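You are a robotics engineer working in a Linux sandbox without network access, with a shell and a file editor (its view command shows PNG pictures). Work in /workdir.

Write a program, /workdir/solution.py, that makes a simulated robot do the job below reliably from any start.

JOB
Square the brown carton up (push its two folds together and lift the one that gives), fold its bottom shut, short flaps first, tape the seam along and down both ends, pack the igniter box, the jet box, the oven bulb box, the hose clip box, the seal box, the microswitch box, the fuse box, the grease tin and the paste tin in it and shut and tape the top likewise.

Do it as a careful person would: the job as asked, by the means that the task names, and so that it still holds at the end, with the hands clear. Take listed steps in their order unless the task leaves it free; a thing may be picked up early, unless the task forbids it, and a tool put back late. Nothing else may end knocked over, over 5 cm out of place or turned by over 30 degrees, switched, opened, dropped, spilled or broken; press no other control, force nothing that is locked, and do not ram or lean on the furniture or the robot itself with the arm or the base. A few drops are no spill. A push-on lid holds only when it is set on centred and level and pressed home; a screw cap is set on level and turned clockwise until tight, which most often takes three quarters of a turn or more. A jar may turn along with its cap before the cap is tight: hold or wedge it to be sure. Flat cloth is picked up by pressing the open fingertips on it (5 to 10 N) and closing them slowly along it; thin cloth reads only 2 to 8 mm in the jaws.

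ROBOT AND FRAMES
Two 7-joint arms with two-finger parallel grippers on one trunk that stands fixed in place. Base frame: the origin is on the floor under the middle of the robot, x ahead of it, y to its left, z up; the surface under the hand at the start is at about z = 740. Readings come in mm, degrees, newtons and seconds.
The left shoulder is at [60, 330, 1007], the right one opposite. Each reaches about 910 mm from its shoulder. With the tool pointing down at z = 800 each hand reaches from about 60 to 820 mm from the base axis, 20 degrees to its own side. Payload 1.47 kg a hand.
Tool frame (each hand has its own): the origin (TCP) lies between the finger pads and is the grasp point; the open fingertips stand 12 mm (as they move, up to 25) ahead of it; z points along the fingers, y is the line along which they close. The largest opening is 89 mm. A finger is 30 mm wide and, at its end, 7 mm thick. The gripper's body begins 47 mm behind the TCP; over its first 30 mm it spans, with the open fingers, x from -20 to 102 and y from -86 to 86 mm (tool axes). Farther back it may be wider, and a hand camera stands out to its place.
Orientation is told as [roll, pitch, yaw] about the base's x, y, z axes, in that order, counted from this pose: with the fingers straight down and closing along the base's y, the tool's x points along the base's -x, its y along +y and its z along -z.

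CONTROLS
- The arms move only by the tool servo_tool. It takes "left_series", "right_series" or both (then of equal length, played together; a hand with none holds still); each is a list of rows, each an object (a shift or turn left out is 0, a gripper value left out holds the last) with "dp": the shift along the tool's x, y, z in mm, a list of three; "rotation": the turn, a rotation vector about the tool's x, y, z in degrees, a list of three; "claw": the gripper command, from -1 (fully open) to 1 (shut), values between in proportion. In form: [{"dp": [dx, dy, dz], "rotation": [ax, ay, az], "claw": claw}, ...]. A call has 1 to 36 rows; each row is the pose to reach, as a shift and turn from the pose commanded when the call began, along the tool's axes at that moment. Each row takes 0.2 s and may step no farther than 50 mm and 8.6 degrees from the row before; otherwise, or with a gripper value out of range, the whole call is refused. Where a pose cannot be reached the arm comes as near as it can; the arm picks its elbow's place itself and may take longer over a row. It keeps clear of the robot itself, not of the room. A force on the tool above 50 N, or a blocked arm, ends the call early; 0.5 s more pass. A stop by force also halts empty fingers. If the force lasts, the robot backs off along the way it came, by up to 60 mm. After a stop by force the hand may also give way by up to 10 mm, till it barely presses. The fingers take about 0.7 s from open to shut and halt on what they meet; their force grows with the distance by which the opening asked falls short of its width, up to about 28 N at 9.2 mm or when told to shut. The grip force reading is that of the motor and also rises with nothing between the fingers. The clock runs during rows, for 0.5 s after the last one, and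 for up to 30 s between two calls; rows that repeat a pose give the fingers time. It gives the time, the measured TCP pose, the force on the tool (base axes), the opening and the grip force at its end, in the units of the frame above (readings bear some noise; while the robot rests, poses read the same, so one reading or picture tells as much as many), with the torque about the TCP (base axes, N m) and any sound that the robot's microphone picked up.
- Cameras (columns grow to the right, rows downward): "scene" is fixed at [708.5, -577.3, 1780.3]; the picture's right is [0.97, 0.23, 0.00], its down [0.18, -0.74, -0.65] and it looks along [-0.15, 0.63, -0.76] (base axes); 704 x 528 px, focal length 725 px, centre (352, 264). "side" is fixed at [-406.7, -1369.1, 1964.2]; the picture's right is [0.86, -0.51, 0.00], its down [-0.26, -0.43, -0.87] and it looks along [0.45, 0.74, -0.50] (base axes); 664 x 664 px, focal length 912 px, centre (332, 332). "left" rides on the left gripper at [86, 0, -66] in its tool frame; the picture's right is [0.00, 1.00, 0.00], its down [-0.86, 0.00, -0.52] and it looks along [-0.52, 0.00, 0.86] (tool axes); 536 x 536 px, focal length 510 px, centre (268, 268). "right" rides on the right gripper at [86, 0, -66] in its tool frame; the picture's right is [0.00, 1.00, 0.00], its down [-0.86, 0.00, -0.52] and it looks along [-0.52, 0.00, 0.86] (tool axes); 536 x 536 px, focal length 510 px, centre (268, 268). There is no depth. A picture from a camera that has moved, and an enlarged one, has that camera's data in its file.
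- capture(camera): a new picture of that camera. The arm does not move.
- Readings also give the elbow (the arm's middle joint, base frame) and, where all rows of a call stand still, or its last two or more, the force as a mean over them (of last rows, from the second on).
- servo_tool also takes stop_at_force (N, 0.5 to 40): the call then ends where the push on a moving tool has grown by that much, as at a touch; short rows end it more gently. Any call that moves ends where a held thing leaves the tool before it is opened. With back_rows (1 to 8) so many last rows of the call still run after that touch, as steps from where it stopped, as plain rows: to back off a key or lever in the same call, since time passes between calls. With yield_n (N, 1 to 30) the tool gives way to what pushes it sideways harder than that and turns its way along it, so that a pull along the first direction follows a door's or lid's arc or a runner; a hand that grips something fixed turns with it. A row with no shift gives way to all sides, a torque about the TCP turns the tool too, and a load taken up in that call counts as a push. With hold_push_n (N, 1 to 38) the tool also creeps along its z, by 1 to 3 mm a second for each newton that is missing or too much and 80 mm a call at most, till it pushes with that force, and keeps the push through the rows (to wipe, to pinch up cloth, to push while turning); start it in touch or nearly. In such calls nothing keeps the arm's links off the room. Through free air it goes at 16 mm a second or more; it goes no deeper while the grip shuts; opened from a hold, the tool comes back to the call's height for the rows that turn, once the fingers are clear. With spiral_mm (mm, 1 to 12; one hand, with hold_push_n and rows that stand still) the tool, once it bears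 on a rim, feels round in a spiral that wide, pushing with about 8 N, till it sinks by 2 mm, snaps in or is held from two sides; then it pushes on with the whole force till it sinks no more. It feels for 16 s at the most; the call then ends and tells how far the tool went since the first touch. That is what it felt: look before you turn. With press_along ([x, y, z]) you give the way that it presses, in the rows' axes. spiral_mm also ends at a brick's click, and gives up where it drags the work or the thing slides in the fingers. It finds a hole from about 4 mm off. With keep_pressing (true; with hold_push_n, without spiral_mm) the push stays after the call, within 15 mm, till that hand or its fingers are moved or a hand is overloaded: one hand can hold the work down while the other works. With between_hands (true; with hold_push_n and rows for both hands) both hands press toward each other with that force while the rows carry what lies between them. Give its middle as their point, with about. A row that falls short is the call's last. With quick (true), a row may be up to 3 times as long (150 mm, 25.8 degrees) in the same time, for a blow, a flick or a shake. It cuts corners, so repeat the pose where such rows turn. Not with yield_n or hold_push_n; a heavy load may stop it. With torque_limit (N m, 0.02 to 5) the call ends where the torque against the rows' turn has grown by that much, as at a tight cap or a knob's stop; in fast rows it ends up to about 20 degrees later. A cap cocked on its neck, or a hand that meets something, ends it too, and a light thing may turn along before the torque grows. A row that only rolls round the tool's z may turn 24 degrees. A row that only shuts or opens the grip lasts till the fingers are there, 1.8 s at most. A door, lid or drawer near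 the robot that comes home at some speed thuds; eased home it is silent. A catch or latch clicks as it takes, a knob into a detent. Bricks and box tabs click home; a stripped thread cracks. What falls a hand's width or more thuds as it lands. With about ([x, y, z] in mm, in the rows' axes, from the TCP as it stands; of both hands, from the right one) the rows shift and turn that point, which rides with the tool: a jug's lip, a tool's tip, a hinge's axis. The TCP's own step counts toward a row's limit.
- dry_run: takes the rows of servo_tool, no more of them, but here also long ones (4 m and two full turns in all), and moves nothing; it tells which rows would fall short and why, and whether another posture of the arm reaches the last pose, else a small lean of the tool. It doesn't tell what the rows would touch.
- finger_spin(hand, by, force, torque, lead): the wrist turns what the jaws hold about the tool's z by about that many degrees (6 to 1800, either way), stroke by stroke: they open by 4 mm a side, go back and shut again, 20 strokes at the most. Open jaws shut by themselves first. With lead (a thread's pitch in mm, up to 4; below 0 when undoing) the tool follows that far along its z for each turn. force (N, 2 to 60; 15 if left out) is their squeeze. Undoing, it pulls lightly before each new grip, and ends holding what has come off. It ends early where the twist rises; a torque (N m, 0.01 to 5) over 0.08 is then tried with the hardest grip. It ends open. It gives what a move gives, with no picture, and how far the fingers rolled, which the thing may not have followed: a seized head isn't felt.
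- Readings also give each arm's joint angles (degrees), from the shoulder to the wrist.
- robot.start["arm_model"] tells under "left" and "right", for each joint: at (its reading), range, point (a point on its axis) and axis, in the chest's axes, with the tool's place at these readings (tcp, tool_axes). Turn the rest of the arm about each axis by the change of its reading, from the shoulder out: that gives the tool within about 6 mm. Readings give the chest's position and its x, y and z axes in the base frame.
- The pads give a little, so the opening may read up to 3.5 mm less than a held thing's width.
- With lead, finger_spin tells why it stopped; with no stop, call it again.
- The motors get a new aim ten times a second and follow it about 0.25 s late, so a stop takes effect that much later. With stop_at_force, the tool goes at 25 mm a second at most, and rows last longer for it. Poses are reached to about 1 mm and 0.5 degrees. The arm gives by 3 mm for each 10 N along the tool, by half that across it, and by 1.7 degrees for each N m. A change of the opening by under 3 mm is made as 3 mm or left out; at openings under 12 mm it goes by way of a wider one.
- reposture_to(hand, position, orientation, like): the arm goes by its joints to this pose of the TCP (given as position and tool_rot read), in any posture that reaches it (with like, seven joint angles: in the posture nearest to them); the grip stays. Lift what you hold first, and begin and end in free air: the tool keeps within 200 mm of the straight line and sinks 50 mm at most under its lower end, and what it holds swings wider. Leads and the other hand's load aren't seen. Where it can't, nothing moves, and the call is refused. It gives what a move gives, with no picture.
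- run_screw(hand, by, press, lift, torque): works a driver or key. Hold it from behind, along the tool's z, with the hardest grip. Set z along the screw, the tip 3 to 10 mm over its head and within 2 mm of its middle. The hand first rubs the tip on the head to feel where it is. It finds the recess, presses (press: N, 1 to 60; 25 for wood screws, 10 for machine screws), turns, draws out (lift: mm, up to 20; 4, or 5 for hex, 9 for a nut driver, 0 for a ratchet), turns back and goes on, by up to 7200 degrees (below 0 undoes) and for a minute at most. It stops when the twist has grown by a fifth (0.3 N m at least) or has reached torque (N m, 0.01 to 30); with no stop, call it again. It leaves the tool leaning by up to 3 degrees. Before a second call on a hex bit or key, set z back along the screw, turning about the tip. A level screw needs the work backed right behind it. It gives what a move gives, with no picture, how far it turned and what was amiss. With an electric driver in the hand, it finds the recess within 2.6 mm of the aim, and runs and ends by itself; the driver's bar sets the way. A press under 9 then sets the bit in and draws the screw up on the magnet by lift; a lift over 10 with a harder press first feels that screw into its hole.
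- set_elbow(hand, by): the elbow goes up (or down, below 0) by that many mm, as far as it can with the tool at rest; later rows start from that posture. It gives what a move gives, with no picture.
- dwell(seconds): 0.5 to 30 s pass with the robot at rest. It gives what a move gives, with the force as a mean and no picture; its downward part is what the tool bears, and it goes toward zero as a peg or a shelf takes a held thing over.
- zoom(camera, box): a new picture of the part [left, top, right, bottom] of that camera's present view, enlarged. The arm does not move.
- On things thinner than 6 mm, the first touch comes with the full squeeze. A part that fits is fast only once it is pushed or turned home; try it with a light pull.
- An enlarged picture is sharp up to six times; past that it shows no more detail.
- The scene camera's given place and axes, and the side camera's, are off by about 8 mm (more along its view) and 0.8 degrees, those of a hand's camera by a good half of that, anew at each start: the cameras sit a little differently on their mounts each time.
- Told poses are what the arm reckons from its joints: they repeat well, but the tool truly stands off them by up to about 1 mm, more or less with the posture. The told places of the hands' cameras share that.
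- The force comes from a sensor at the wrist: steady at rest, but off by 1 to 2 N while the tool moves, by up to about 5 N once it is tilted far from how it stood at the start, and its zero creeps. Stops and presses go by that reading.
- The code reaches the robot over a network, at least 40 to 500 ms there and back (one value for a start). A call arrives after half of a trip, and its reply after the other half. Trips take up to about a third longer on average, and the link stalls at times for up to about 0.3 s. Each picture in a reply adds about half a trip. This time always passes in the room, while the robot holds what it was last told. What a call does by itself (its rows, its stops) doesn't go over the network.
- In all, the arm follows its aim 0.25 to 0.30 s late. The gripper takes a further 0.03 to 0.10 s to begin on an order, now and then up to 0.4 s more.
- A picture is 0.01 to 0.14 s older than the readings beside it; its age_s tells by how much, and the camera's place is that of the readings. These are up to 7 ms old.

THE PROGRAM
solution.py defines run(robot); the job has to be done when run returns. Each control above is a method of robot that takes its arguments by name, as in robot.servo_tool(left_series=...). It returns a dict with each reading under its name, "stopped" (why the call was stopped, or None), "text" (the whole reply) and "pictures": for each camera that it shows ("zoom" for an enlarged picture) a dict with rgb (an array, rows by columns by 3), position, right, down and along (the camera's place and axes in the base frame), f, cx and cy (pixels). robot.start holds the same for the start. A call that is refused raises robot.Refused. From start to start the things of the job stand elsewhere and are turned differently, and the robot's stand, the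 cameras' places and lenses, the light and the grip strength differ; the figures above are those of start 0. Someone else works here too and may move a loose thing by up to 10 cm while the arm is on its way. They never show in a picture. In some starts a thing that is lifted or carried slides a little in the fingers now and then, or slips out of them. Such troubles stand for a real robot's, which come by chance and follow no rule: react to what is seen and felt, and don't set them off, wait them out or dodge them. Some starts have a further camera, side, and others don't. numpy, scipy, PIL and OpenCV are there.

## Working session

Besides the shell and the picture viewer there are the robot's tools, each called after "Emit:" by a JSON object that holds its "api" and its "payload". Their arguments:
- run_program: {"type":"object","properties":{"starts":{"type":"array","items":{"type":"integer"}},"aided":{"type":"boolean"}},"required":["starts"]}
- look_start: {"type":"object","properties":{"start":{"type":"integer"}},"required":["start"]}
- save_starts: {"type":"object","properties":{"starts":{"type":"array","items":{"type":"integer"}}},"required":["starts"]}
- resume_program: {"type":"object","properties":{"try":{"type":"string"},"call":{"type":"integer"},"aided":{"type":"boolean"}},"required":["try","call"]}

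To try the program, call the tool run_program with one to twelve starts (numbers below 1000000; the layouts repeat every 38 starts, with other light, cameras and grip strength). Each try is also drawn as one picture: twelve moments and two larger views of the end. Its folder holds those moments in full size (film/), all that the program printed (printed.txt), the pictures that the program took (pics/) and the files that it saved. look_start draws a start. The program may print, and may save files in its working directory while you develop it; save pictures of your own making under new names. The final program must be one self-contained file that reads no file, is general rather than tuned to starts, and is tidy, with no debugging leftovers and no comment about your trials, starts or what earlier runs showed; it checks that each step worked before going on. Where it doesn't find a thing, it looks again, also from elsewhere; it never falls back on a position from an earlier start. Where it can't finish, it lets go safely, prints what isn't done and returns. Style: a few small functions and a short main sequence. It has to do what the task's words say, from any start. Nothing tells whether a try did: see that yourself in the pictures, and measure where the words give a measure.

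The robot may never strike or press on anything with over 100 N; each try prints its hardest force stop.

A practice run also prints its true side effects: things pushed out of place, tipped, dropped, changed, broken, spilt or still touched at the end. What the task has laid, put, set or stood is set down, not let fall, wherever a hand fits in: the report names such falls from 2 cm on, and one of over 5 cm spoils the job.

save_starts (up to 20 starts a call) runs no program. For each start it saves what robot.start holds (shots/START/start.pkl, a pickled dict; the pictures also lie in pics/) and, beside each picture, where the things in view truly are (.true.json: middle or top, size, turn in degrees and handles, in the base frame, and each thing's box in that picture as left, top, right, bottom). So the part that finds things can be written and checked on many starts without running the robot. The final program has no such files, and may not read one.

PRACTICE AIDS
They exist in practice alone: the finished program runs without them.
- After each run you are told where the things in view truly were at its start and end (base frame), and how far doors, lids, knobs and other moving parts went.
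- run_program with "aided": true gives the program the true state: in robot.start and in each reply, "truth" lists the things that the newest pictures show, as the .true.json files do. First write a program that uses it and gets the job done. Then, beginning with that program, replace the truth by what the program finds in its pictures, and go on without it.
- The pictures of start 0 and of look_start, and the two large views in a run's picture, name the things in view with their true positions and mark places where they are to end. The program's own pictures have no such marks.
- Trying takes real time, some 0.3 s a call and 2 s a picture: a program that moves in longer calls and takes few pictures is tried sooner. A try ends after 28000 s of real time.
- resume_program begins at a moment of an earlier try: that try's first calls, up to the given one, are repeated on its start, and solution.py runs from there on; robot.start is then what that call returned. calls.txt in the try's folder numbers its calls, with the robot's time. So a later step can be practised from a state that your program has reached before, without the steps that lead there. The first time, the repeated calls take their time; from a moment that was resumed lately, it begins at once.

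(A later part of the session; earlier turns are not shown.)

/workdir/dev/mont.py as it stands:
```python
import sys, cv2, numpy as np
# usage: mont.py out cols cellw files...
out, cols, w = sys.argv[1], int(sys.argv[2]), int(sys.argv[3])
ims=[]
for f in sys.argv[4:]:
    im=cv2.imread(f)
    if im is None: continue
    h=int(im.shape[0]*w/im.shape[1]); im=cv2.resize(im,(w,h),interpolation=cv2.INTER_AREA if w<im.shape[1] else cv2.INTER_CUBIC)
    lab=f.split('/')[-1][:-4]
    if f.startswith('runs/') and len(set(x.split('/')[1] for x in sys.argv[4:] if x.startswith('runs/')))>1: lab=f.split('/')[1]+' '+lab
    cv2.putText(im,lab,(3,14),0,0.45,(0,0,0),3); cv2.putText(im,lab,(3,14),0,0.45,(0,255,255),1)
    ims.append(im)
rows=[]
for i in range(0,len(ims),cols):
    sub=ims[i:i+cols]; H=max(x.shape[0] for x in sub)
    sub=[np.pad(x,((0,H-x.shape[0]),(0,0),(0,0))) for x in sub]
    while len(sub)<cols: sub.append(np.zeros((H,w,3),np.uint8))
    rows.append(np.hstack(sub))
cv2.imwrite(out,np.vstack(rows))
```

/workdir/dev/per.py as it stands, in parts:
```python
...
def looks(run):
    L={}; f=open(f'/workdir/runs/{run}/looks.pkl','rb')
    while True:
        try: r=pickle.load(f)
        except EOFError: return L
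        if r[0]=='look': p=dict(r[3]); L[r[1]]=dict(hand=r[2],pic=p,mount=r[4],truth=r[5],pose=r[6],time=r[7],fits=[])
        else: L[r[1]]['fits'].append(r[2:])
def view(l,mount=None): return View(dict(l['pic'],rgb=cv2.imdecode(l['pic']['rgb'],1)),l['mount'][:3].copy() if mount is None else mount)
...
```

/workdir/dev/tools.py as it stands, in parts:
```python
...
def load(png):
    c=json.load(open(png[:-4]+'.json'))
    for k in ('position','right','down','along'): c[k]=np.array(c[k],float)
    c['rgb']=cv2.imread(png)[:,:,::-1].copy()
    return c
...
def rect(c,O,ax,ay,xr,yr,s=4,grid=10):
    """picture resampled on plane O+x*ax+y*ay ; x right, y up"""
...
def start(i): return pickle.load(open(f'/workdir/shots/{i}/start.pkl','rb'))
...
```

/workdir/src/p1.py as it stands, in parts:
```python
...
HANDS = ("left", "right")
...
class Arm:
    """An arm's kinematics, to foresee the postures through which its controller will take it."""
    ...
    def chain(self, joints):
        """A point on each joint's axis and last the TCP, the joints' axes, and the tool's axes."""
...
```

Emit:
{"api": "run_program", "payload": {"starts": [27,10,19,12], "aided": true}}

```text
start 27: the program crashed; ended at 100 s after 57 calls; force stops 0; side effects: none; picture: runs/045_start27/film.png
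truly, at the start (base frame, mm): brown carton middle [469.0, 228.0, 742.0], turned -85.0 degrees; igniter box middle [525.0, 425.0, 758.0], turned 139.0 degrees; brown carton inside top [424.0, 224.0, 818.0], turned -85.0 degrees; jet box middle [411.0, 525.0, 754.0], turned -14.0 degrees; oven bulb box middle [437.0, 411.0, 757.0], turned -71.0 degrees; hose clip box middle [712.0, 266.0, 756.0], turned 137.0 degrees; seal box middle [664.0, 343.0, 753.0], turned 167.0 degrees; microswitch box middle [609.0, 461.0, 755.0], turned 143.0 degrees; fuse box middle [711.0, 510.0, 752.0], turned 90.0 degrees; grease tin middle [801.0, 484.0, 756.0], turned 150.0 degrees; paste tin middle [729.0, 441.0, 756.0], turned 85.0 degrees; brown carton back bottom flap middle [395.0, 71.0, 751.0], turned to 0.0 degrees (shut 90.0, open 0.0); brown carton right bottom flap middle [402.0, 36.0, 744.0], turned to -0.0 degrees (shut 90.0, open 0.0); brown carton back wall middle [483.0, 79.0, 751.0], turned to 178.0 degrees (shut 90.0, open 0.0); brown carton right wall middle [486.0, 44.0, 744.0], turned to 2.0 degrees (shut 90.0, open 0.0); brown carton front bottom flap middle [380.0, 220.0, 742.0], turned to 0.0 degrees (shut 90.0, open 0.0)
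truly, at the end (base frame, mm): brown carton middle [469.0, 228.0, 742.0], turned -85.0 degrees; igniter box middle [525.0, 425.0, 758.0], turned 139.0 degrees; brown carton inside top [424.0, 224.0, 818.0], turned -85.0 degrees; jet box middle [411.0, 525.0, 754.0], turned -14.0 degrees; oven bulb box middle [437.0, 411.0, 757.0], turned -71.0 degrees; hose clip box middle [712.0, 266.0, 756.0], turned 137.0 degrees; seal box middle [664.0, 343.0, 753.0], turned 167.0 degrees; microswitch box middle [609.0, 461.0, 755.0], turned 143.0 degrees; fuse box middle [711.0, 510.0, 752.0], turned 90.0 degrees; grease tin middle [801.0, 484.0, 756.0], turned 150.0 degrees; paste tin middle [729.0, 441.0, 756.0], turned 85.0 degrees; checked tea towel middle [655.0, -330.0, 761.0], its own corners [[512.0, -330.0, 741.0], [668.0, -394.0, 741.0], [753.0, -265.0, 741.0], [618.0, -287.0, 744.0]], 22% lying open; red tape gun middle [531.0, -93.0, 769.0], turned -10.0 degrees
truly, parts that move: brown carton back bottom flap turns from 90 (shut) to 0 (open) degrees: 0 at the start, 0 to 0 on the way, 0 at the end; brown carton right bottom flap turns from 90 (shut) to 0 (open) degrees: -0 at the start, -0 to -0 on the way, -0 at the end; brown carton back wall turns from 90 (shut) to 0 (open) degrees: 178 at the start, 178 to 178 on the way, 178 at the end; brown carton right wall turns from 90 (shut) to 0 (open) degrees: 2 at the start, 2 to 2 on the way, 2 at the end; brown carton front bottom flap turns from 90 (shut) to 0 (open) degrees: 0 at the start, 0 to 0 on the way, 0 at the end; brown carton left bottom flap turns from 90 (shut) to 0 (open) degrees: 0 at the start, 0 to 0 on the way, 0 at the end; brown carton left wall turns from 90 (shut) to 0 (open) degrees: 2 at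 the start, 2 to 2 on the way, 2 at the end; brown carton left top flap turns from 90 (shut) to 0 (open) degrees: 0 at the start, 0 to 0 on the way, 0 at the end
square_up: something was in the hand's way
square_up: something was in the hand's way
square_up: something was in the hand's way
Traceback (most recent call last):
  File "solution.py", line 1380, in run
    step()
    ~~~~^^
  File "solution.py", line 1373, in <lambda>
    steps = [find, lambda: w(Carton(S['box'].place, Form('on end', OPEN, OPEN)), square_up), lambda: w(Carton(site(), Form('up', OPEN, OPEN)), tumble, 0, 20, 45), *shut,
                           ~^^^^^^^^^^^^^^^^^^^^^^^^^^^^^^^^^^^^^^^^^^^^^^^^^^^^^^^^^^^^^^^
  File "solution.py", line 1368, in w
    def w(goal, step, *d): S['box'] = work(bot, S['box'], goal, step, *d)
                                      ~~~~^^^^^^^^^^^^^^^^^^^^^^^^^^^^^^^
  File "solution.py", line 645, in work
    raise Trouble("the carton did not take the form that it should have")
<run_path>.Trouble: the carton did not take the form that it should have

start 10: the program crashed; ended at 148 s after 64 calls; force stops 0; side effects: none; picture: runs/045_start10/film.png
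truly, at the start (base frame, mm): brown carton middle [475.0, 241.0, 742.0], turned -56.0 degrees; igniter box middle [373.0, 541.0, 758.0], turned 139.0 degrees; brown carton inside top [438.0, 216.0, 818.0], turned -56.0 degrees; jet box middle [661.0, 504.0, 754.0], turned 71.0 degrees; oven bulb box middle [477.0, 520.0, 757.0], turned -101.0 degrees; hose clip box middle [437.0, 449.0, 756.0], turned 121.0 degrees; seal box middle [740.0, 272.0, 753.0], turned -63.0 degrees; microswitch box middle [643.0, 428.0, 755.0], turned 9.0 degrees; fuse box middle [555.0, 469.0, 752.0], turned 72.0 degrees; grease tin middle [657.0, 334.0, 756.0], turned 117.0 degrees; paste tin middle [782.0, 442.0, 756.0], turned -151.0 degrees; brown carton back bottom flap middle [484.0, 67.0, 751.0], turned to 0.0 degrees (shut 90.0, open 0.0); brown carton left top flap middle [526.0, 317.0, 748.0], turned to 0.0 degrees (shut 90.0, open 0.0); brown carton left wall middle [456.0, 270.0, 748.0], turned to 2.0 degrees (shut 90.0, open 0.0); brown carton front bottom flap middle [401.0, 191.0, 742.0], turned to 0.0 degrees (shut 90.0, open 0.0); brown carton back wall middle [558.0, 116.0, 751.0], turned to 178.0 degrees (shut 90.0, open 0.0)
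truly, at the end (base frame, mm): brown carton middle [468.0, 260.0, 854.0], turned 124.0 degrees; igniter box middle [373.0, 541.0, 758.0], turned 139.0 degrees; jet box middle [661.0, 504.0, 754.0], turned 71.0 degrees; oven bulb box middle [477.0, 520.0, 757.0], turned -101.0 degrees; hose clip box middle [437.0, 449.0, 756.0], turned 121.0 degrees; seal box middle [740.0, 272.0, 753.0], turned -63.0 degrees; microswitch box middle [643.0, 428.0, 755.0], turned 9.0 degrees; fuse box middle [555.0, 469.0, 752.0], turned 72.0 degrees; grease tin middle [657.0, 334.0, 756.0], turned 117.0 degrees; paste tin middle [782.0, 442.0, 756.0], turned -151.0 degrees; brown carton back wall middle [554.0, 132.0, 854.0], turned to 89.8 degrees (shut 90.0, open 0.0); brown carton back bottom flap middle [480.0, 83.0, 854.0], turned to -0.0 degrees (shut 90.0, open 0.0); brown carton front bottom flap middle [394.0, 211.0, 854.0], turned to 0.0 degrees (shut 90.0, open 0.0); brown carton front top flap middle [542.0, 309.0, 854.0], turned to 0.0 degrees (shut 90.0, open 0.0); brown carton back top flap middle [628.0, 182.0, 854.0], turned to -0.0 degrees (shut 90.0, open 0.0); brown carton left wall middle [511.0, 196.0, 965.0], turned to 90.2 degrees (shut 90.0, open 0.0)
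truly, parts that move: brown carton back bottom flap turns from 90 (shut) to 0 (open) degrees: 0 at the start, 0 to 0 on the way, -0 at the end; brown carton left top flap turns from 90 (shut) to 0 (open) degrees: 0 at the start, 0 to 0.1 on the way, 0.1 at the end; brown carton left wall turns from 90 (shut) to 0 (open) degrees: 2 at the start, 2 to 134.2 on the way, 90.2 at the end; brown carton front bottom flap turns from 90 (shut) to 0 (open) degrees: 0 at the start, 0 to 0 on the way, 0 at the end; brown carton back wall turns from 90 (shut) to 0 (open) degrees: 178 at the start, 45.8 to 178 on the way, 89.8 at the end; brown carton front top flap turns from 90 (shut) to 0 (open) degrees: 0 at the start, 0 to 0 on the way, 0 at the end; brown carton left bottom flap turns from 90 (shut) to 0 (open) degrees: 0 at the start, 0 to 0.1 on the way, 0.1 at the end; brown carton back top flap turns from 90 (shut) to 0 (open) degrees: 0 at the start, 0 to 0 on the way, -0 at the end
   bot.approach(beside)
    ~~~~~~~~~~~~^^^^^^^^
  File "solution.py", line 306, in approach
    self.move(*goals, step=5, stop_at_force=newtons, **options)
    ~~~~~~~~~^^^^^^^^^^^^^^^^^^^^^^^^^^^^^^^^^^^^^^^^^^^^^^^^^^
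  File "solution.py", line 302, in move
    self.play(route(self.aim, goals, step, turn, {hand: self.joints(hand)[6] for hand in HANDS}), **options)
    ~~~~~~~~~^^^^^^^^^^^^^^^^^^^^^^^^^^^^^^^^^^^^^^^^^^^^^^^^^^^^^^^^^^^^^^^^^^^^^^^^^^^^^^^^^^^^^^^^^^^^^^^
  File "solution.py", line 287, in play
    self.stop(stopped)
    ~~~~~~~~~^^^^^^^^^
  File "solution.py", line 294, in stop
    raise Trouble(reason)
<run_path>.Trouble: the left hand could not reach its goal

During handling of the above exception, another exception occurred:

Traceback (most recent call last):
  File "solution.py", line 1380, in run
    step()
    ~~~~^^
  File "solution.py", line 1373, in <lambda>
    steps = [find, lambda: w(Carton(S['box'].place, Form('on end', OPEN, OPEN)), square_up), lambda: w(Carton(site(), Form('up', OPEN, OPEN)), tumble, 0, 20, 45), *shut,
                                                                                                     ~^^^^^^^^^^^^^^^^^^^^^^^^^^^^^^^^^^^^^^^^^^^^^^^^^^^^^^^^^^^
  File "solution.py", line 1368, in w
    def w(goal, step, *d): S['box'] = work(bot, S['box'], goal, step, *d)
                                      ~~~~^^^^^^^^^^^^^^^^^^^^^^^^^^^^^^^
  File "solution.py", line 640, in work
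    bot.back_off()
    ~~~~~~~~~~~~^^
  File "solution.py", line 355, in back_off
    self.move({hand: shifted(pose, -40 * pose[1][:, 2]) for hand, pose in self.aim.items() if pose[0][2] < CLEAR} or self.aim, step=10)
    ~~~~~~~~~^^^^^^^^^^^^^^^^^^^^^^^^^^^^^^^^^^^^^^^^^^^^^^^^^^^^^^^^^^^^^^^^^^^^^^^^^^^^^^^^^^^^^^^^^^^^^^^^^^^^^^^^^^^^^^^^^^^^^^^^^^
  File "solution.py", line 302, in move
    self.play(route(self.aim, goals, step, turn, {hand: self.joints(hand)[6] for hand in HANDS}), **options)
    ~~~~~~~~~^^^^^^^^^^^^^^^^^^^^^^^^^^^^^^^^^^^^^^^^^^^^^^^^^^^^^^^^^^^^^^^^^^^^^^^^^^^^^^^^^^^^^^^^^^^^^^^
  File "solution.py", line 287, in play
    self.stop(stopped)
    ~~~~~~~~~^^^^^^^^^
  File "solution.py", line 294, in stop
    raise Trouble(reason)
<run_path>.Trouble: the left hand could not reach its goal

start 19: the program ran to its end; ended at 1141 s after 600 calls; force stops 0; side effects: none; picture: runs/045_start19/film.png
truly, at the start (base frame, mm): brown carton middle [481.0, 40.0, 742.0], turned -73.0 degrees; igniter box middle [434.0, 339.0, 758.0], turned 91.0 degrees; brown carton inside top [438.0, 27.0, 818.0], turned -73.0 degrees; jet box middle [379.0, 243.0, 754.0], turned 55.0 degrees; oven bulb box middle [522.0, 342.0, 757.0], turned -144.0 degrees; hose clip box middle [462.0, 242.0, 756.0], turned -115.0 degrees; seal box middle [623.0, 375.0, 753.0], turned 71.0 degrees; microswitch box middle [758.0, 332.0, 755.0], turned -42.0 degrees; fuse box middle [725.0, 84.0, 752.0], turned -153.0 degrees; grease tin middle [676.0, 305.0, 756.0], turned 103.0 degrees; paste tin middle [605.0, 234.0, 756.0], turned 78.0 degrees; brown carton left bottom flap middle [389.0, 49.0, 748.0], turned to 0.0 degrees (shut 90.0, open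 0.0); brown carton front bottom flap middle [396.0, 14.0, 742.0], turned to 0.0 degrees (shut 90.0, open 0.0); brown carton back bottom flap middle [440.0, -129.0, 751.0], turned to 0.0 degrees (shut 90.0, open 0.0); brown carton left wall middle [470.0, 74.0, 748.0], turned to 2.0 degrees (shut 90.0, open 0.0); brown carton back wall middle [525.0, -103.0, 751.0], turned to 178.0 degrees (shut 90.0, open 0.0)
truly, at the end (base frame, mm): brown carton middle [562.0, -3.0, 792.0], turned -15.0 degrees; brown carton back top flap middle [536.0, -116.0, 843.0], turned to 90.3 degrees (shut 90.0, open 0.0); brown carton back wall middle [526.0, -152.0, 792.0], turned to 91.6 degrees (shut 90.0, open 0.0); brown carton left top flap middle [473.0, -57.0, 839.0], turned to 90.0 degrees (shut 90.0, open 0.0); brown carton right top flap middle [615.0, -98.0, 839.0], turned to 90.0 degrees (shut 90.0, open 0.0); brown carton front top flap middle [552.0, -40.0, 843.0], turned to 90.3 degrees (shut 90.0, open 0.0); red tape gun middle [658.0, -301.0, 769.0], turned -1.0 degrees; brown carton left wall middle [436.0, -48.0, 792.0], turned to 88.4 degrees (shut 90.0, open 0.0); checked tea towel middle [655.0, -480.0, 761.0], its own corners [[512.0, -480.0, 741.0], [668.0, -544.0, 741.0], [753.0, -415.0, 741.0], [618.0, -437.0, 744.0]], 22% lying open; brown carton right wall middle [652.0, -107.0, 792.0], turned to 88.4 degrees (shut 90.0, open 0.0)
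truly, parts that move: brown carton left bottom flap turns from 90 (shut) to 0 (open) degrees: 0 at the start, 0 to 150.7 on the way, 89.7 at the end; brown carton front bottom flap turns from 90 (shut) to 0 (open) degrees: 0 at the start, 0 to 90.3 on the way, 90 at the end; brown carton back bottom flap turns from 90 (shut) to 0 (open) degrees: 0 at the start, 0 to 90.3 on the way, 90 at the end; brown carton left wall turns from 90 (shut) to 0 (open) degrees: 2 at the start, 2 to 134.1 on the way, 88.4 at the end; brown carton back wall turns from 90 (shut) to 0 (open) degrees: 178 at the start, 45.9 to 178 on the way, 91.6 at the end; brown carton left top flap turns from 90 (shut) to 0 (open) degrees: 0 at the start, 0 to 149.8 on the way, 90 at the end; brown carton right bottom flap turns from 90 (shut) to 0 (open) degrees: -0 at the start, -0 to 149.3 on the way, 89.7 at the end; brown carton right wall turns from 90 (shut) to 0 (open) degrees: 2 at the start, 2 to 134.1 on the way, 88.4 at the end

start 12: the program ran to its end; ended at 1267 s after 591 calls; force stops 0; side effects: none; picture: runs/045_start12/film.png
truly, at the start (base frame, mm): brown carton middle [609.0, 136.0, 742.0], turned -67.0 degrees; igniter box middle [435.0, 420.0, 758.0], turned -71.0 degrees; brown carton inside top [568.0, 119.0, 818.0], turned -67.0 degrees; jet box middle [619.0, 327.0, 754.0], turned 57.0 degrees; oven bulb box middle [592.0, 404.0, 757.0], turned -33.0 degrees; hose clip box middle [516.0, 341.0, 756.0], turned -86.0 degrees; seal box middle [697.0, 413.0, 753.0], turned -101.0 degrees; microswitch box middle [875.0, 337.0, 755.0], turned -159.0 degrees; fuse box middle [721.0, 329.0, 752.0], turned -177.0 degrees; grease tin middle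 [846.0, 415.0, 756.0], turned 114.0 degrees; paste tin middle [794.0, 231.0, 756.0], turned -30.0 degrees; brown carton back bottom flap middle [585.0, -36.0, 751.0], turned to 0.0 degrees (shut 90.0, open 0.0); brown carton front bottom flap middle [527.0, 102.0, 742.0], turned to 0.0 degrees (shut 90.0, open 0.0); brown carton left bottom flap middle [517.0, 136.0, 748.0], turned to 0.0 degrees (shut 90.0, open 0.0); brown carton right bottom flap middle [603.0, -67.0, 744.0], turned to -0.0 degrees (shut 90.0, open 0.0); brown carton back wall middle [667.0, -2.0, 751.0], turned to 178.0 degrees (shut 90.0, open 0.0)
truly, at the end (base frame, mm): brown carton middle [563.0, 96.0, 792.0], turned -15.0 degrees; brown carton front top flap middle [553.0, 59.0, 843.0], turned to 90.3 degrees (shut 90.0, open 0.0); brown carton left top flap middle [473.0, 42.0, 839.0], turned to 90.1 degrees (shut 90.0, open 0.0); brown carton left wall middle [436.0, 51.0, 792.0], turned to 89.1 degrees (shut 90.0, open 0.0); red tape gun middle [632.0, -237.0, 769.0], turned -9.0 degrees; brown carton back top flap middle [534.0, -16.0, 843.0], turned to 90.3 degrees (shut 90.0, open 0.0); brown carton back wall middle [524.0, -53.0, 792.0], turned to 90.9 degrees (shut 90.0, open 0.0); brown carton right top flap middle [614.0, 2.0, 839.0], turned to 90.0 degrees (shut 90.0, open 0.0); checked tea towel middle [705.0, -430.0, 761.0], its own corners [[562.0, -430.0, 741.0], [718.0, -494.0, 741.0], [803.0, -365.0, 741.0], [668.0, -387.0, 744.0]], 22% lying open
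truly, parts that move: brown carton back bottom flap turns from 90 (shut) to 0 (open) degrees: 0 at the start, 0 to 90.4 on the way, 90 at the end; brown carton front bottom flap turns from 90 (shut) to 0 (open) degrees: 0 at the start, 0 to 90.3 on the way, 90 at the end; brown carton left bottom flap turns from 90 (shut) to 0 (open) degrees: 0 at the start, 0 to 152 on the way, 89.7 at the end; brown carton right bottom flap turns from 90 (shut) to 0 (open) degrees: -0 at the start, -0 to 152.5 on the way, 89.7 at the end; brown carton back wall turns from 90 (shut) to 0 (open) degrees: 178 at the start, 45.8 to 178 on the way, 90.9 at the end; brown carton left wall turns from 90 (shut) to 0 (open) degrees: 2 at the start, 2 to 134.2 on the way, 89.1 at the end; brown carton left top flap turns from 90 (shut) to 0 (open) degrees: 0 at the start, 0 to 150.4 on the way, 90.1 at the end; brown carton right wall turns from 90 (shut) to 0 (open) degrees: 2 at the start, 2 to 134.2 on the way, 89.1 at the end
```

```bash
cd /workdir; python3 dev/sum.py 045
```

```text
===== 045_start10
1:#43 TROUBLE something was in the hand's way right_wall=2 left_wall=2 (475, 241, 742, -56, 0) stopped in row 4 (right hand): the force on the tool changed by as much as was asked; the commanded pose now lies on the row's line, as f | 1:see 4 carton ((0, 0), (0, 0)) 0.61 err -32.1 52.5 -1.3 | 1:see 4 close 0.61 vs 1.06 | 2:strain left 55 [ - | 2:#147 STOP  0, -153]/0 0, -158]/0 (468, 260, 854, 124, 90) left hand out of reach, approached as far as the arm can: row 32 (row 32: the arm would meet the robot's body; short by 5.0 mm and 0.0 degrees) | 2:#147 TROUBLE the left hand could not reach its goal  (468, 260, 854, 124, 90) left hand out of reach, approached as far as the arm can: row 32 (row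 32: the arm would meet the robot's body; short by 5.0 mm and 0.0 degrees) | 2:#148 STOP  -7, 3]/0 (468, 260, 854, 124, 90) left hand out of reach, approached as far as the arm can: row 1 (row 1: the arm would meet the robot's body; short by 8.0 mm and 0.0 degrees)
last stage 2 ^^^^^^^^^^^^^^^^^^^^^^^^^^^^^^^^^^^^^^^^^^^^^^^^^^^^^^^^^^^^^^^^^^^^^^^^^^^^^^^^^^^^^^^^
  File "solution.py", line 287, in play
    self.stop(stopped)
    ~~~~~~~~~^^^^^^^^^
  File "solution.py", line 294, in stop
    raise Trouble(reason)
<run_path>.Trouble: the left hand could not reach its goal
===== 045_start12
5:grip 27.0 | 5:LEN 59 66 | 9:poor free place 9.084424809058703 | 10:rest right_t=86 | 12:LEN 89 89
last stage 12 
===== 045_start19
5:grip 21.7 | 5:LEN 59 60 | 5:see 16 close 0.81 vs 0.78 | 7:#445 STOP  14, 0]/0 -14, 0]/0 (504, -2, 792, -15, 90) stopped in row 4 (right hand): the held thing left the tool; the commanded pose is now the measured one | 9:missed | 10:rest right_t=86 | 12:see 50 close 0.85 vs 0.88 | 12:refused right | 12:LEN 89 89 | 12:see 59 carton ((90, 90), (90, 90)) 0.79 err -2.8 -2.1 -2.2
last stage 12 
===== 045_start27
0:see 2 carton ((0, 0), (0, 0)) 0.98 err -5.7 0.1 -0.4 | 1:#36 TROUBLE something was in the hand's way left_wall=2 right_wall=2 (469, 228, 742, -85, 0) stopped in row 4 (right hand): the force on the tool changed by as much as was asked; the commanded pose now lies on the row's line, as f | 1:see 4 carton ((0, 0), (0, 0)) 0.64 err -8.2 104.3 -2.5 | 1:see 4 close 0.64 vs 0.97 | 1:#62 TROUBLE something was in the hand's way left_wall=2 right_wall=2 (469, 228, 742, -85, 0) stopped in row 4 (right hand): the force on the tool changed by as much as was asked; the commanded pose now lies on the row's line, as f | 1:see 5 carton ((0, 0), (0, 0)) 0.63 err -7.2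 107.2 -0.1 | 1:see 5 close 0.63 vs 0.99 | 1:#88 TROUBLE something was in the hand's way left_wall=2 right_wall=2 (469, 228, 742, -85, 0) stopped in row 4 (right hand): the force on the tool changed by as much as was asked; the commanded pose now lies on the row's line, as f | 1:see 6 carton ((0, 0), (0, 0)) 0.64 err -9.0 104.8 -1.8 | 1:see 6 close 0.64 vs 0.97
last stage 1 = work(bot, S['box'], goal, step, *d)
                                      ~~~~^^^^^^^^^^^^^^^^^^^^^^^^^^^^^^^
  File "solution.py", line 645, in work
    raise Trouble("the carton did not take the form that it should have")
<run_path>.Trouble: the carton did not take the form that it should have
```

```bash
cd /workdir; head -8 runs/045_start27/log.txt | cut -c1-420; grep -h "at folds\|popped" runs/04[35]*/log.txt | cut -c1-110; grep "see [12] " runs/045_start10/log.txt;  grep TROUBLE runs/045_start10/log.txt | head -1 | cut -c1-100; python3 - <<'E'
import pickle,numpy as np
np.set_printoptions(precision=1,suppress=True,linewidth=200)
for run,t0,t1 in (('045_start27',30,37),('045_start10',135,150)):
    f=open(f'/workdir/runs/{run}/rec.pkl','rb')
    while True:
        try: h,q0,a,path,q1,el,st,t=pickle.load(f)
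        except EOFError: break
        if t0<t<t1: print(run[-2:],round(t),h,a[0],path[-1][0],path[-1][1][:,2].round(2),np.round(q1),el)
E
```

```text
== stage 0 at 0.0
   see 1 carton  1.06 err -1.8 1.9 -0.2
   see 2 carton ((0, 0), (0, 0)) 0.98 err -5.7 0.1 -0.4
   see 3 tape gun  1.09 err 2.9 0.7 -0.2
== stage 1 at 19.9
#36 TROUBLE something was in the hand's way F 0,0,0 | -0,0,0 left_wall=2 right_wall=2 (469, 228, 742, -85, 0) stopped in row 4 (right hand): the force on the tool changed by as much as was asked; the commanded pose now lies on the row's line, as far along as the tool got
   see 4 carton ((0, 0), (0, 0)) 0.64 err -8.2 104.3 -2.5
   see 4 carton ((0, 0), (0, 0)) 0.97 err -1.4 0.7 -0.1
#35 at folds F -0,0,0 | 0,-0,-0 left_wall=2 right_wall=2 (461, 90, 742, -95, 0)
#40 popped F 0,3,0 | -0,-3,-0 left_wall=71 right_wall=71 back_wall=109 (459, 70, 792, -95, 27)
#36 at folds F -0,0,0 | -0,-0,0 right_wall=2 left_wall=2 back_wall=178 (624, 95, 742, -90, 0)
#41 popped F 0,2,-0 | -0,-2,-0 left_wall=72 right_wall=72 back_wall=108 (625, 79, 792, -90, 27)
#81 at folds F 0,-0,0 | -0,0,0 right_wall=2 left_wall=2 (475, 241, 742, -56, 0)
#86 popped F -1,2,-0 | 1,-2,-0 left_wall=71 right_wall=71 back_wall=109 (485, 224, 792, -56, 27)
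#39 at folds F 0,0,0 | 0,0,0 left_wall=2 right_wall=2 (609, 136, 742, -67, 0)
#44 popped F -1,3,-1 | 2,-2,-1 left_wall=71 right_wall=71 back_wall=109 (617, 118, 792, -67, 27)
#36 at folds F 0,0,-0 | 0,-0,0 left_wall=2 right_wall=2 (481, 40, 742, -73, 0)
#41 popped F -1,4,0 | 1,-3,0 left_wall=71 right_wall=71 back_wall=109 (487, 21, 792, -73, 27)
   see 1 carton  0.94 err -4.6 -1.9 -0.3
   see 2 carton ((0, 0), (0, 0)) 1.04 err -1.9 0.2 -0.2
#43 TROUBLE something was in the hand's way F 0,-0,0 | 0,0,2 right_wall=2 left_wall=2 (475, 241, 742
27 31 left [455.7 327.8 990. ] [455.7 327.8 827.7] [ 0.  0. -1.] [  1.  -0.  -1. 143.  -0.  37.  95.] [112.0, 330.2, 1300.0]
27 31 right [483.9 -21.1 990. ] [483.9 -21.1 827.7] [ 0.  0. -1.] [ 35.  21.   1. 114.  -1.  45. 122.] [184.0, -242.1, 1262.9]
27 34 left [455.7 327.8 827.7] [453.2 358.7 781.7] [ 0.  0. -1.] [ -1.   7.  -3. 144.   0.  29.  90.] [147.0, 334.0, 1291.9]
27 34 right [483.9 -21.1 827.7] [486.3 -52.  781.7] [ 0.  0. -1.] [ 33.  23.   0. 120.  -0.  37. 119.] [197.9, -241.2, 1255.0]
27 36 left [453.2 358.7 781.7] [453.2 358.7 765.7] [ 0.  0. -1.] [ -1.   8.  -3. 145.   0.  28.  90.] [151.0, 335.2, 1290.0]
27 36 right [486.3 -52.  781.7] [486.3 -52.  765.7] [ 0.  0. -1.] [ 33.  24.   0. 120.  -0.  36. 119.] [199.2, -240.0, 1254.0]
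10 140 left [ 432.6  301.2 1045.2] [ 432.8  301.2 1045. ] [ 0.9 -0.  -0.4] [ -6. -49.  29. 160. 128.  -3.   2.] [-125.0, 283.2, 1235.0]
10 140 right [ 577.4   83.7 1044.9] [ 577.6   83.8 1045. ] [ 0.3  0.8 -0.4] [ 28.  12.   6. 110.  93.  31.  -4.] [155.9, -272.9, 1283.0]
10 147 left [ 432.8  301.2 1045. ] [432.8 301.2 877.2] [ 0.9 -0.  -0.4] [-36. -40.  59. 170. 175.  28. -34.] [-49.9, 194.0, 1247.9]
10 147 right [ 577.6   83.8 1045. ] [577.6  83.8 877.2] [ 0.3  0.8 -0.4] [ 26.  27.   6. 110. 115.  35. -34.] [219.0, -244.0, 1243.3]
10 148 left [432.8 301.2 892.2] [396.4 301.7 908.9] [ 0.9 -0.  -0.4] [-36. -40.  59. 170. 175.  28. -34.] [-49.9, 194.0, 1247.9]
10 148 right [578.   84.  887.3] [564.5  50.2 903.9] [ 0.3  0.8 -0.4] [ 26.  26.   6. 112. 115.  35. -34.] [214.9, -248.0, 1247.9]
```

```bash
cd /workdir && ls runs/045_start27/film | tr '\n' ' '; python3 - <<'E'
import sys; sys.path.insert(0,'/workdir/dev')
from per import *
import tools
ims=[]
for run,k,P in (('045_start27',3,(486,-52)),('045_start10',3,(632,9))):
    l=looks(run)[k]; c=dict(l['pic']); c['rgb']=cv2.imdecode(c['rgb'],1)
    for key in ('position','right','down','along'): c[key]=np.array(c[key],float)
    c['position']=view(l).position
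    ims.append(tools.rect(c,(*P,744),(1,0,0),(0,1,0),(-100,100),(-100,100),s=3,grid=20))
cv2.imwrite('v/a.png',np.hstack(ims))
E
```

```text
00_0s.png 01_6s.png 02_19s.png 03_25s.png 04_37s.png 05_44s.png 06_57s.png 07_64s.png 08_78s.png 09_84s.png 10_97s.png 11_100s.png 
```

View /workdir/v/a.png

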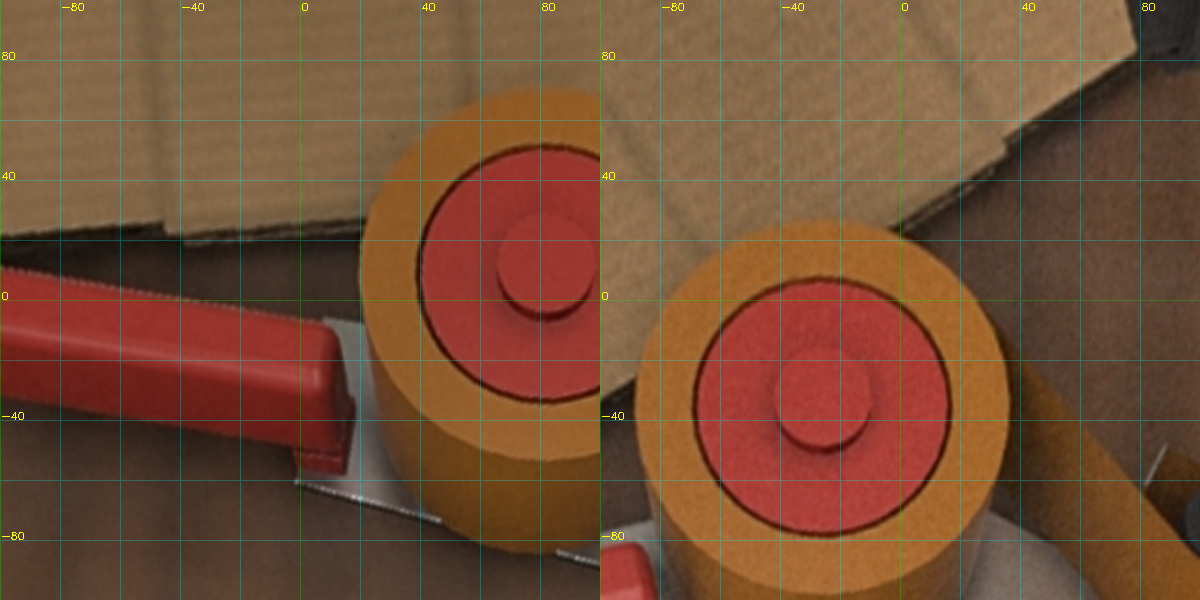

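```bash
cd /workdir && python3 - <<'E'
import sys; sys.path.insert(0,'/workdir/dev')
from per import *
st=tools.start(0); A={h:Arm(h,st['arm_model'][h],st['chest position']) for h in HANDS}
np.set_printoptions(precision=0)
for run,ts in (('045_start10',(147,)),('043_start11',(280,1227))):
    f=open(f'/workdir/runs/{run}/rec.pkl','rb')
    while True:
        try: h,q0,a,path,q1,el,s,t=pickle.load(f)
        except EOFError: break
        if round(t) in ts: print(run[-2:],round(t),h,np.round(q1),*A[h].chain(np.array(q1))[0][[1,3,4,5,6,7]])
import glob
R=[]
for fn in glob.glob('/workdir/runs/04[2345]*/rec.pkl'):
    f=open(fn,'rb')
    while True:
        try: h,q0,a,path,q1,el,s,t=pickle.load(f)
        except EOFError: break
        P=A[h].chain(np.array(q1))[0]; R.append((q1[3],min(np.hypot(*P[k][:2]) for k in (5,6)),h,fn[14:25],round(t),np.round(q1),P[5],P[6]))
for r in sorted(R,key=lambda r:-r[0])[:5]: print(*r[2:])
for r in sorted(R,key=lambda r:r[1])[:7]: print(round(r[1]),*r[2:])
E
python3 dev/mont.py v/a.png 2 560 runs/043_start11/pics/000_side.png $(ls runs/045_start10/film/*.png | tail -1)
```

```text
10 147 left [-36. -40.  59. 170. 175.  28. -34.] [  60.  330. 1007.] [ -50.  195. 1248.] [ 232.  254. 1048.] [ 232.  254. 1048.] [297. 303. 955.] [433. 301. 893.]
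10 147 right [ 26.  27.   6. 110. 115.  35. -34.] [  60. -330. 1007.] [ 219. -244. 1243.] [ 458.  -84. 1043.] [ 458.  -84. 1043.] [528. -42. 950.] [578.  84. 887.]
11 280 right [ 26. -55.  48. 172. -11.  -5. 173.] [  60. -330. 1007.] [-154. -392. 1205.] [  90. -170. 1083.] [  90. -170. 1083.] [ 139.  -57. 1079.] [ 245.   23. 1011.]
11 1227 right [ 24. -55.  47. 173. -12.  -4. 175.] [  60. -330. 1007.] [-157. -386. 1203.] [  96. -176. 1080.] [  96. -176. 1080.] [ 150.  -65. 1075.] [ 260.    9. 1005.]
right 043_start11 1228 [ 40. -64.  38. 176.  -9.  10. 173.] [  69. -196. 1098.] [ 125.  -86. 1093.]
right 043_start11 1230 [ 40. -65.  38. 173.  -3.  13. 166.] [  63. -192. 1112.] [ 125.  -85. 1114.]
right 043_start11 1227 [ 24. -55.  47. 173. -12.  -4. 175.] [  96. -176. 1080.] [ 150.  -65. 1075.]
right 043_start11 280 [ 26. -55.  48. 172. -11.  -5. 173.] [  90. -170. 1083.] [ 139.  -57. 1079.]
right 042_start11 308 [ 25. -55.  52. 172.  -5.  -4. 171.] [  84. -163. 1076.] [ 135.  -52. 1074.]
61 right 045_start12 1149 [ 85.   3.   6. 146.  74. -50.  84.] [  57.  -19. 1045.] [ 176.   13. 1058.]
74 right 045_start12 1152 [ 83.   4.   5. 148.  70. -49.  88.] [  69.  -26. 1033.] [ 186.   10. 1048.]
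77 right 045_start12 1153 [ 83.   3.   5. 148.  70. -48.  89.] [  72.  -28. 1035.] [ 189.    9. 1049.]
79 right 045_start12 1154 [ 83.   3.   5. 148.  69. -48.  89.] [  74.  -28. 1036.] [ 191.    8. 1049.]
81 right 045_start12 1155 [ 82.   3.   4. 148.  69. -48.  89.] [  76.  -29. 1036.] [ 193.    8. 1049.]
92 right 045_start12 1158 [ 81.  11.   5. 151.  59. -53. 102.] [ 82. -43. 983.] [ 192.    9. 1002.]
98 right 045_start12 1163 [ 79.   2.   5. 150.  64. -41.  98.] [  90.  -40. 1031.] [ 204.    5. 1034.]
```

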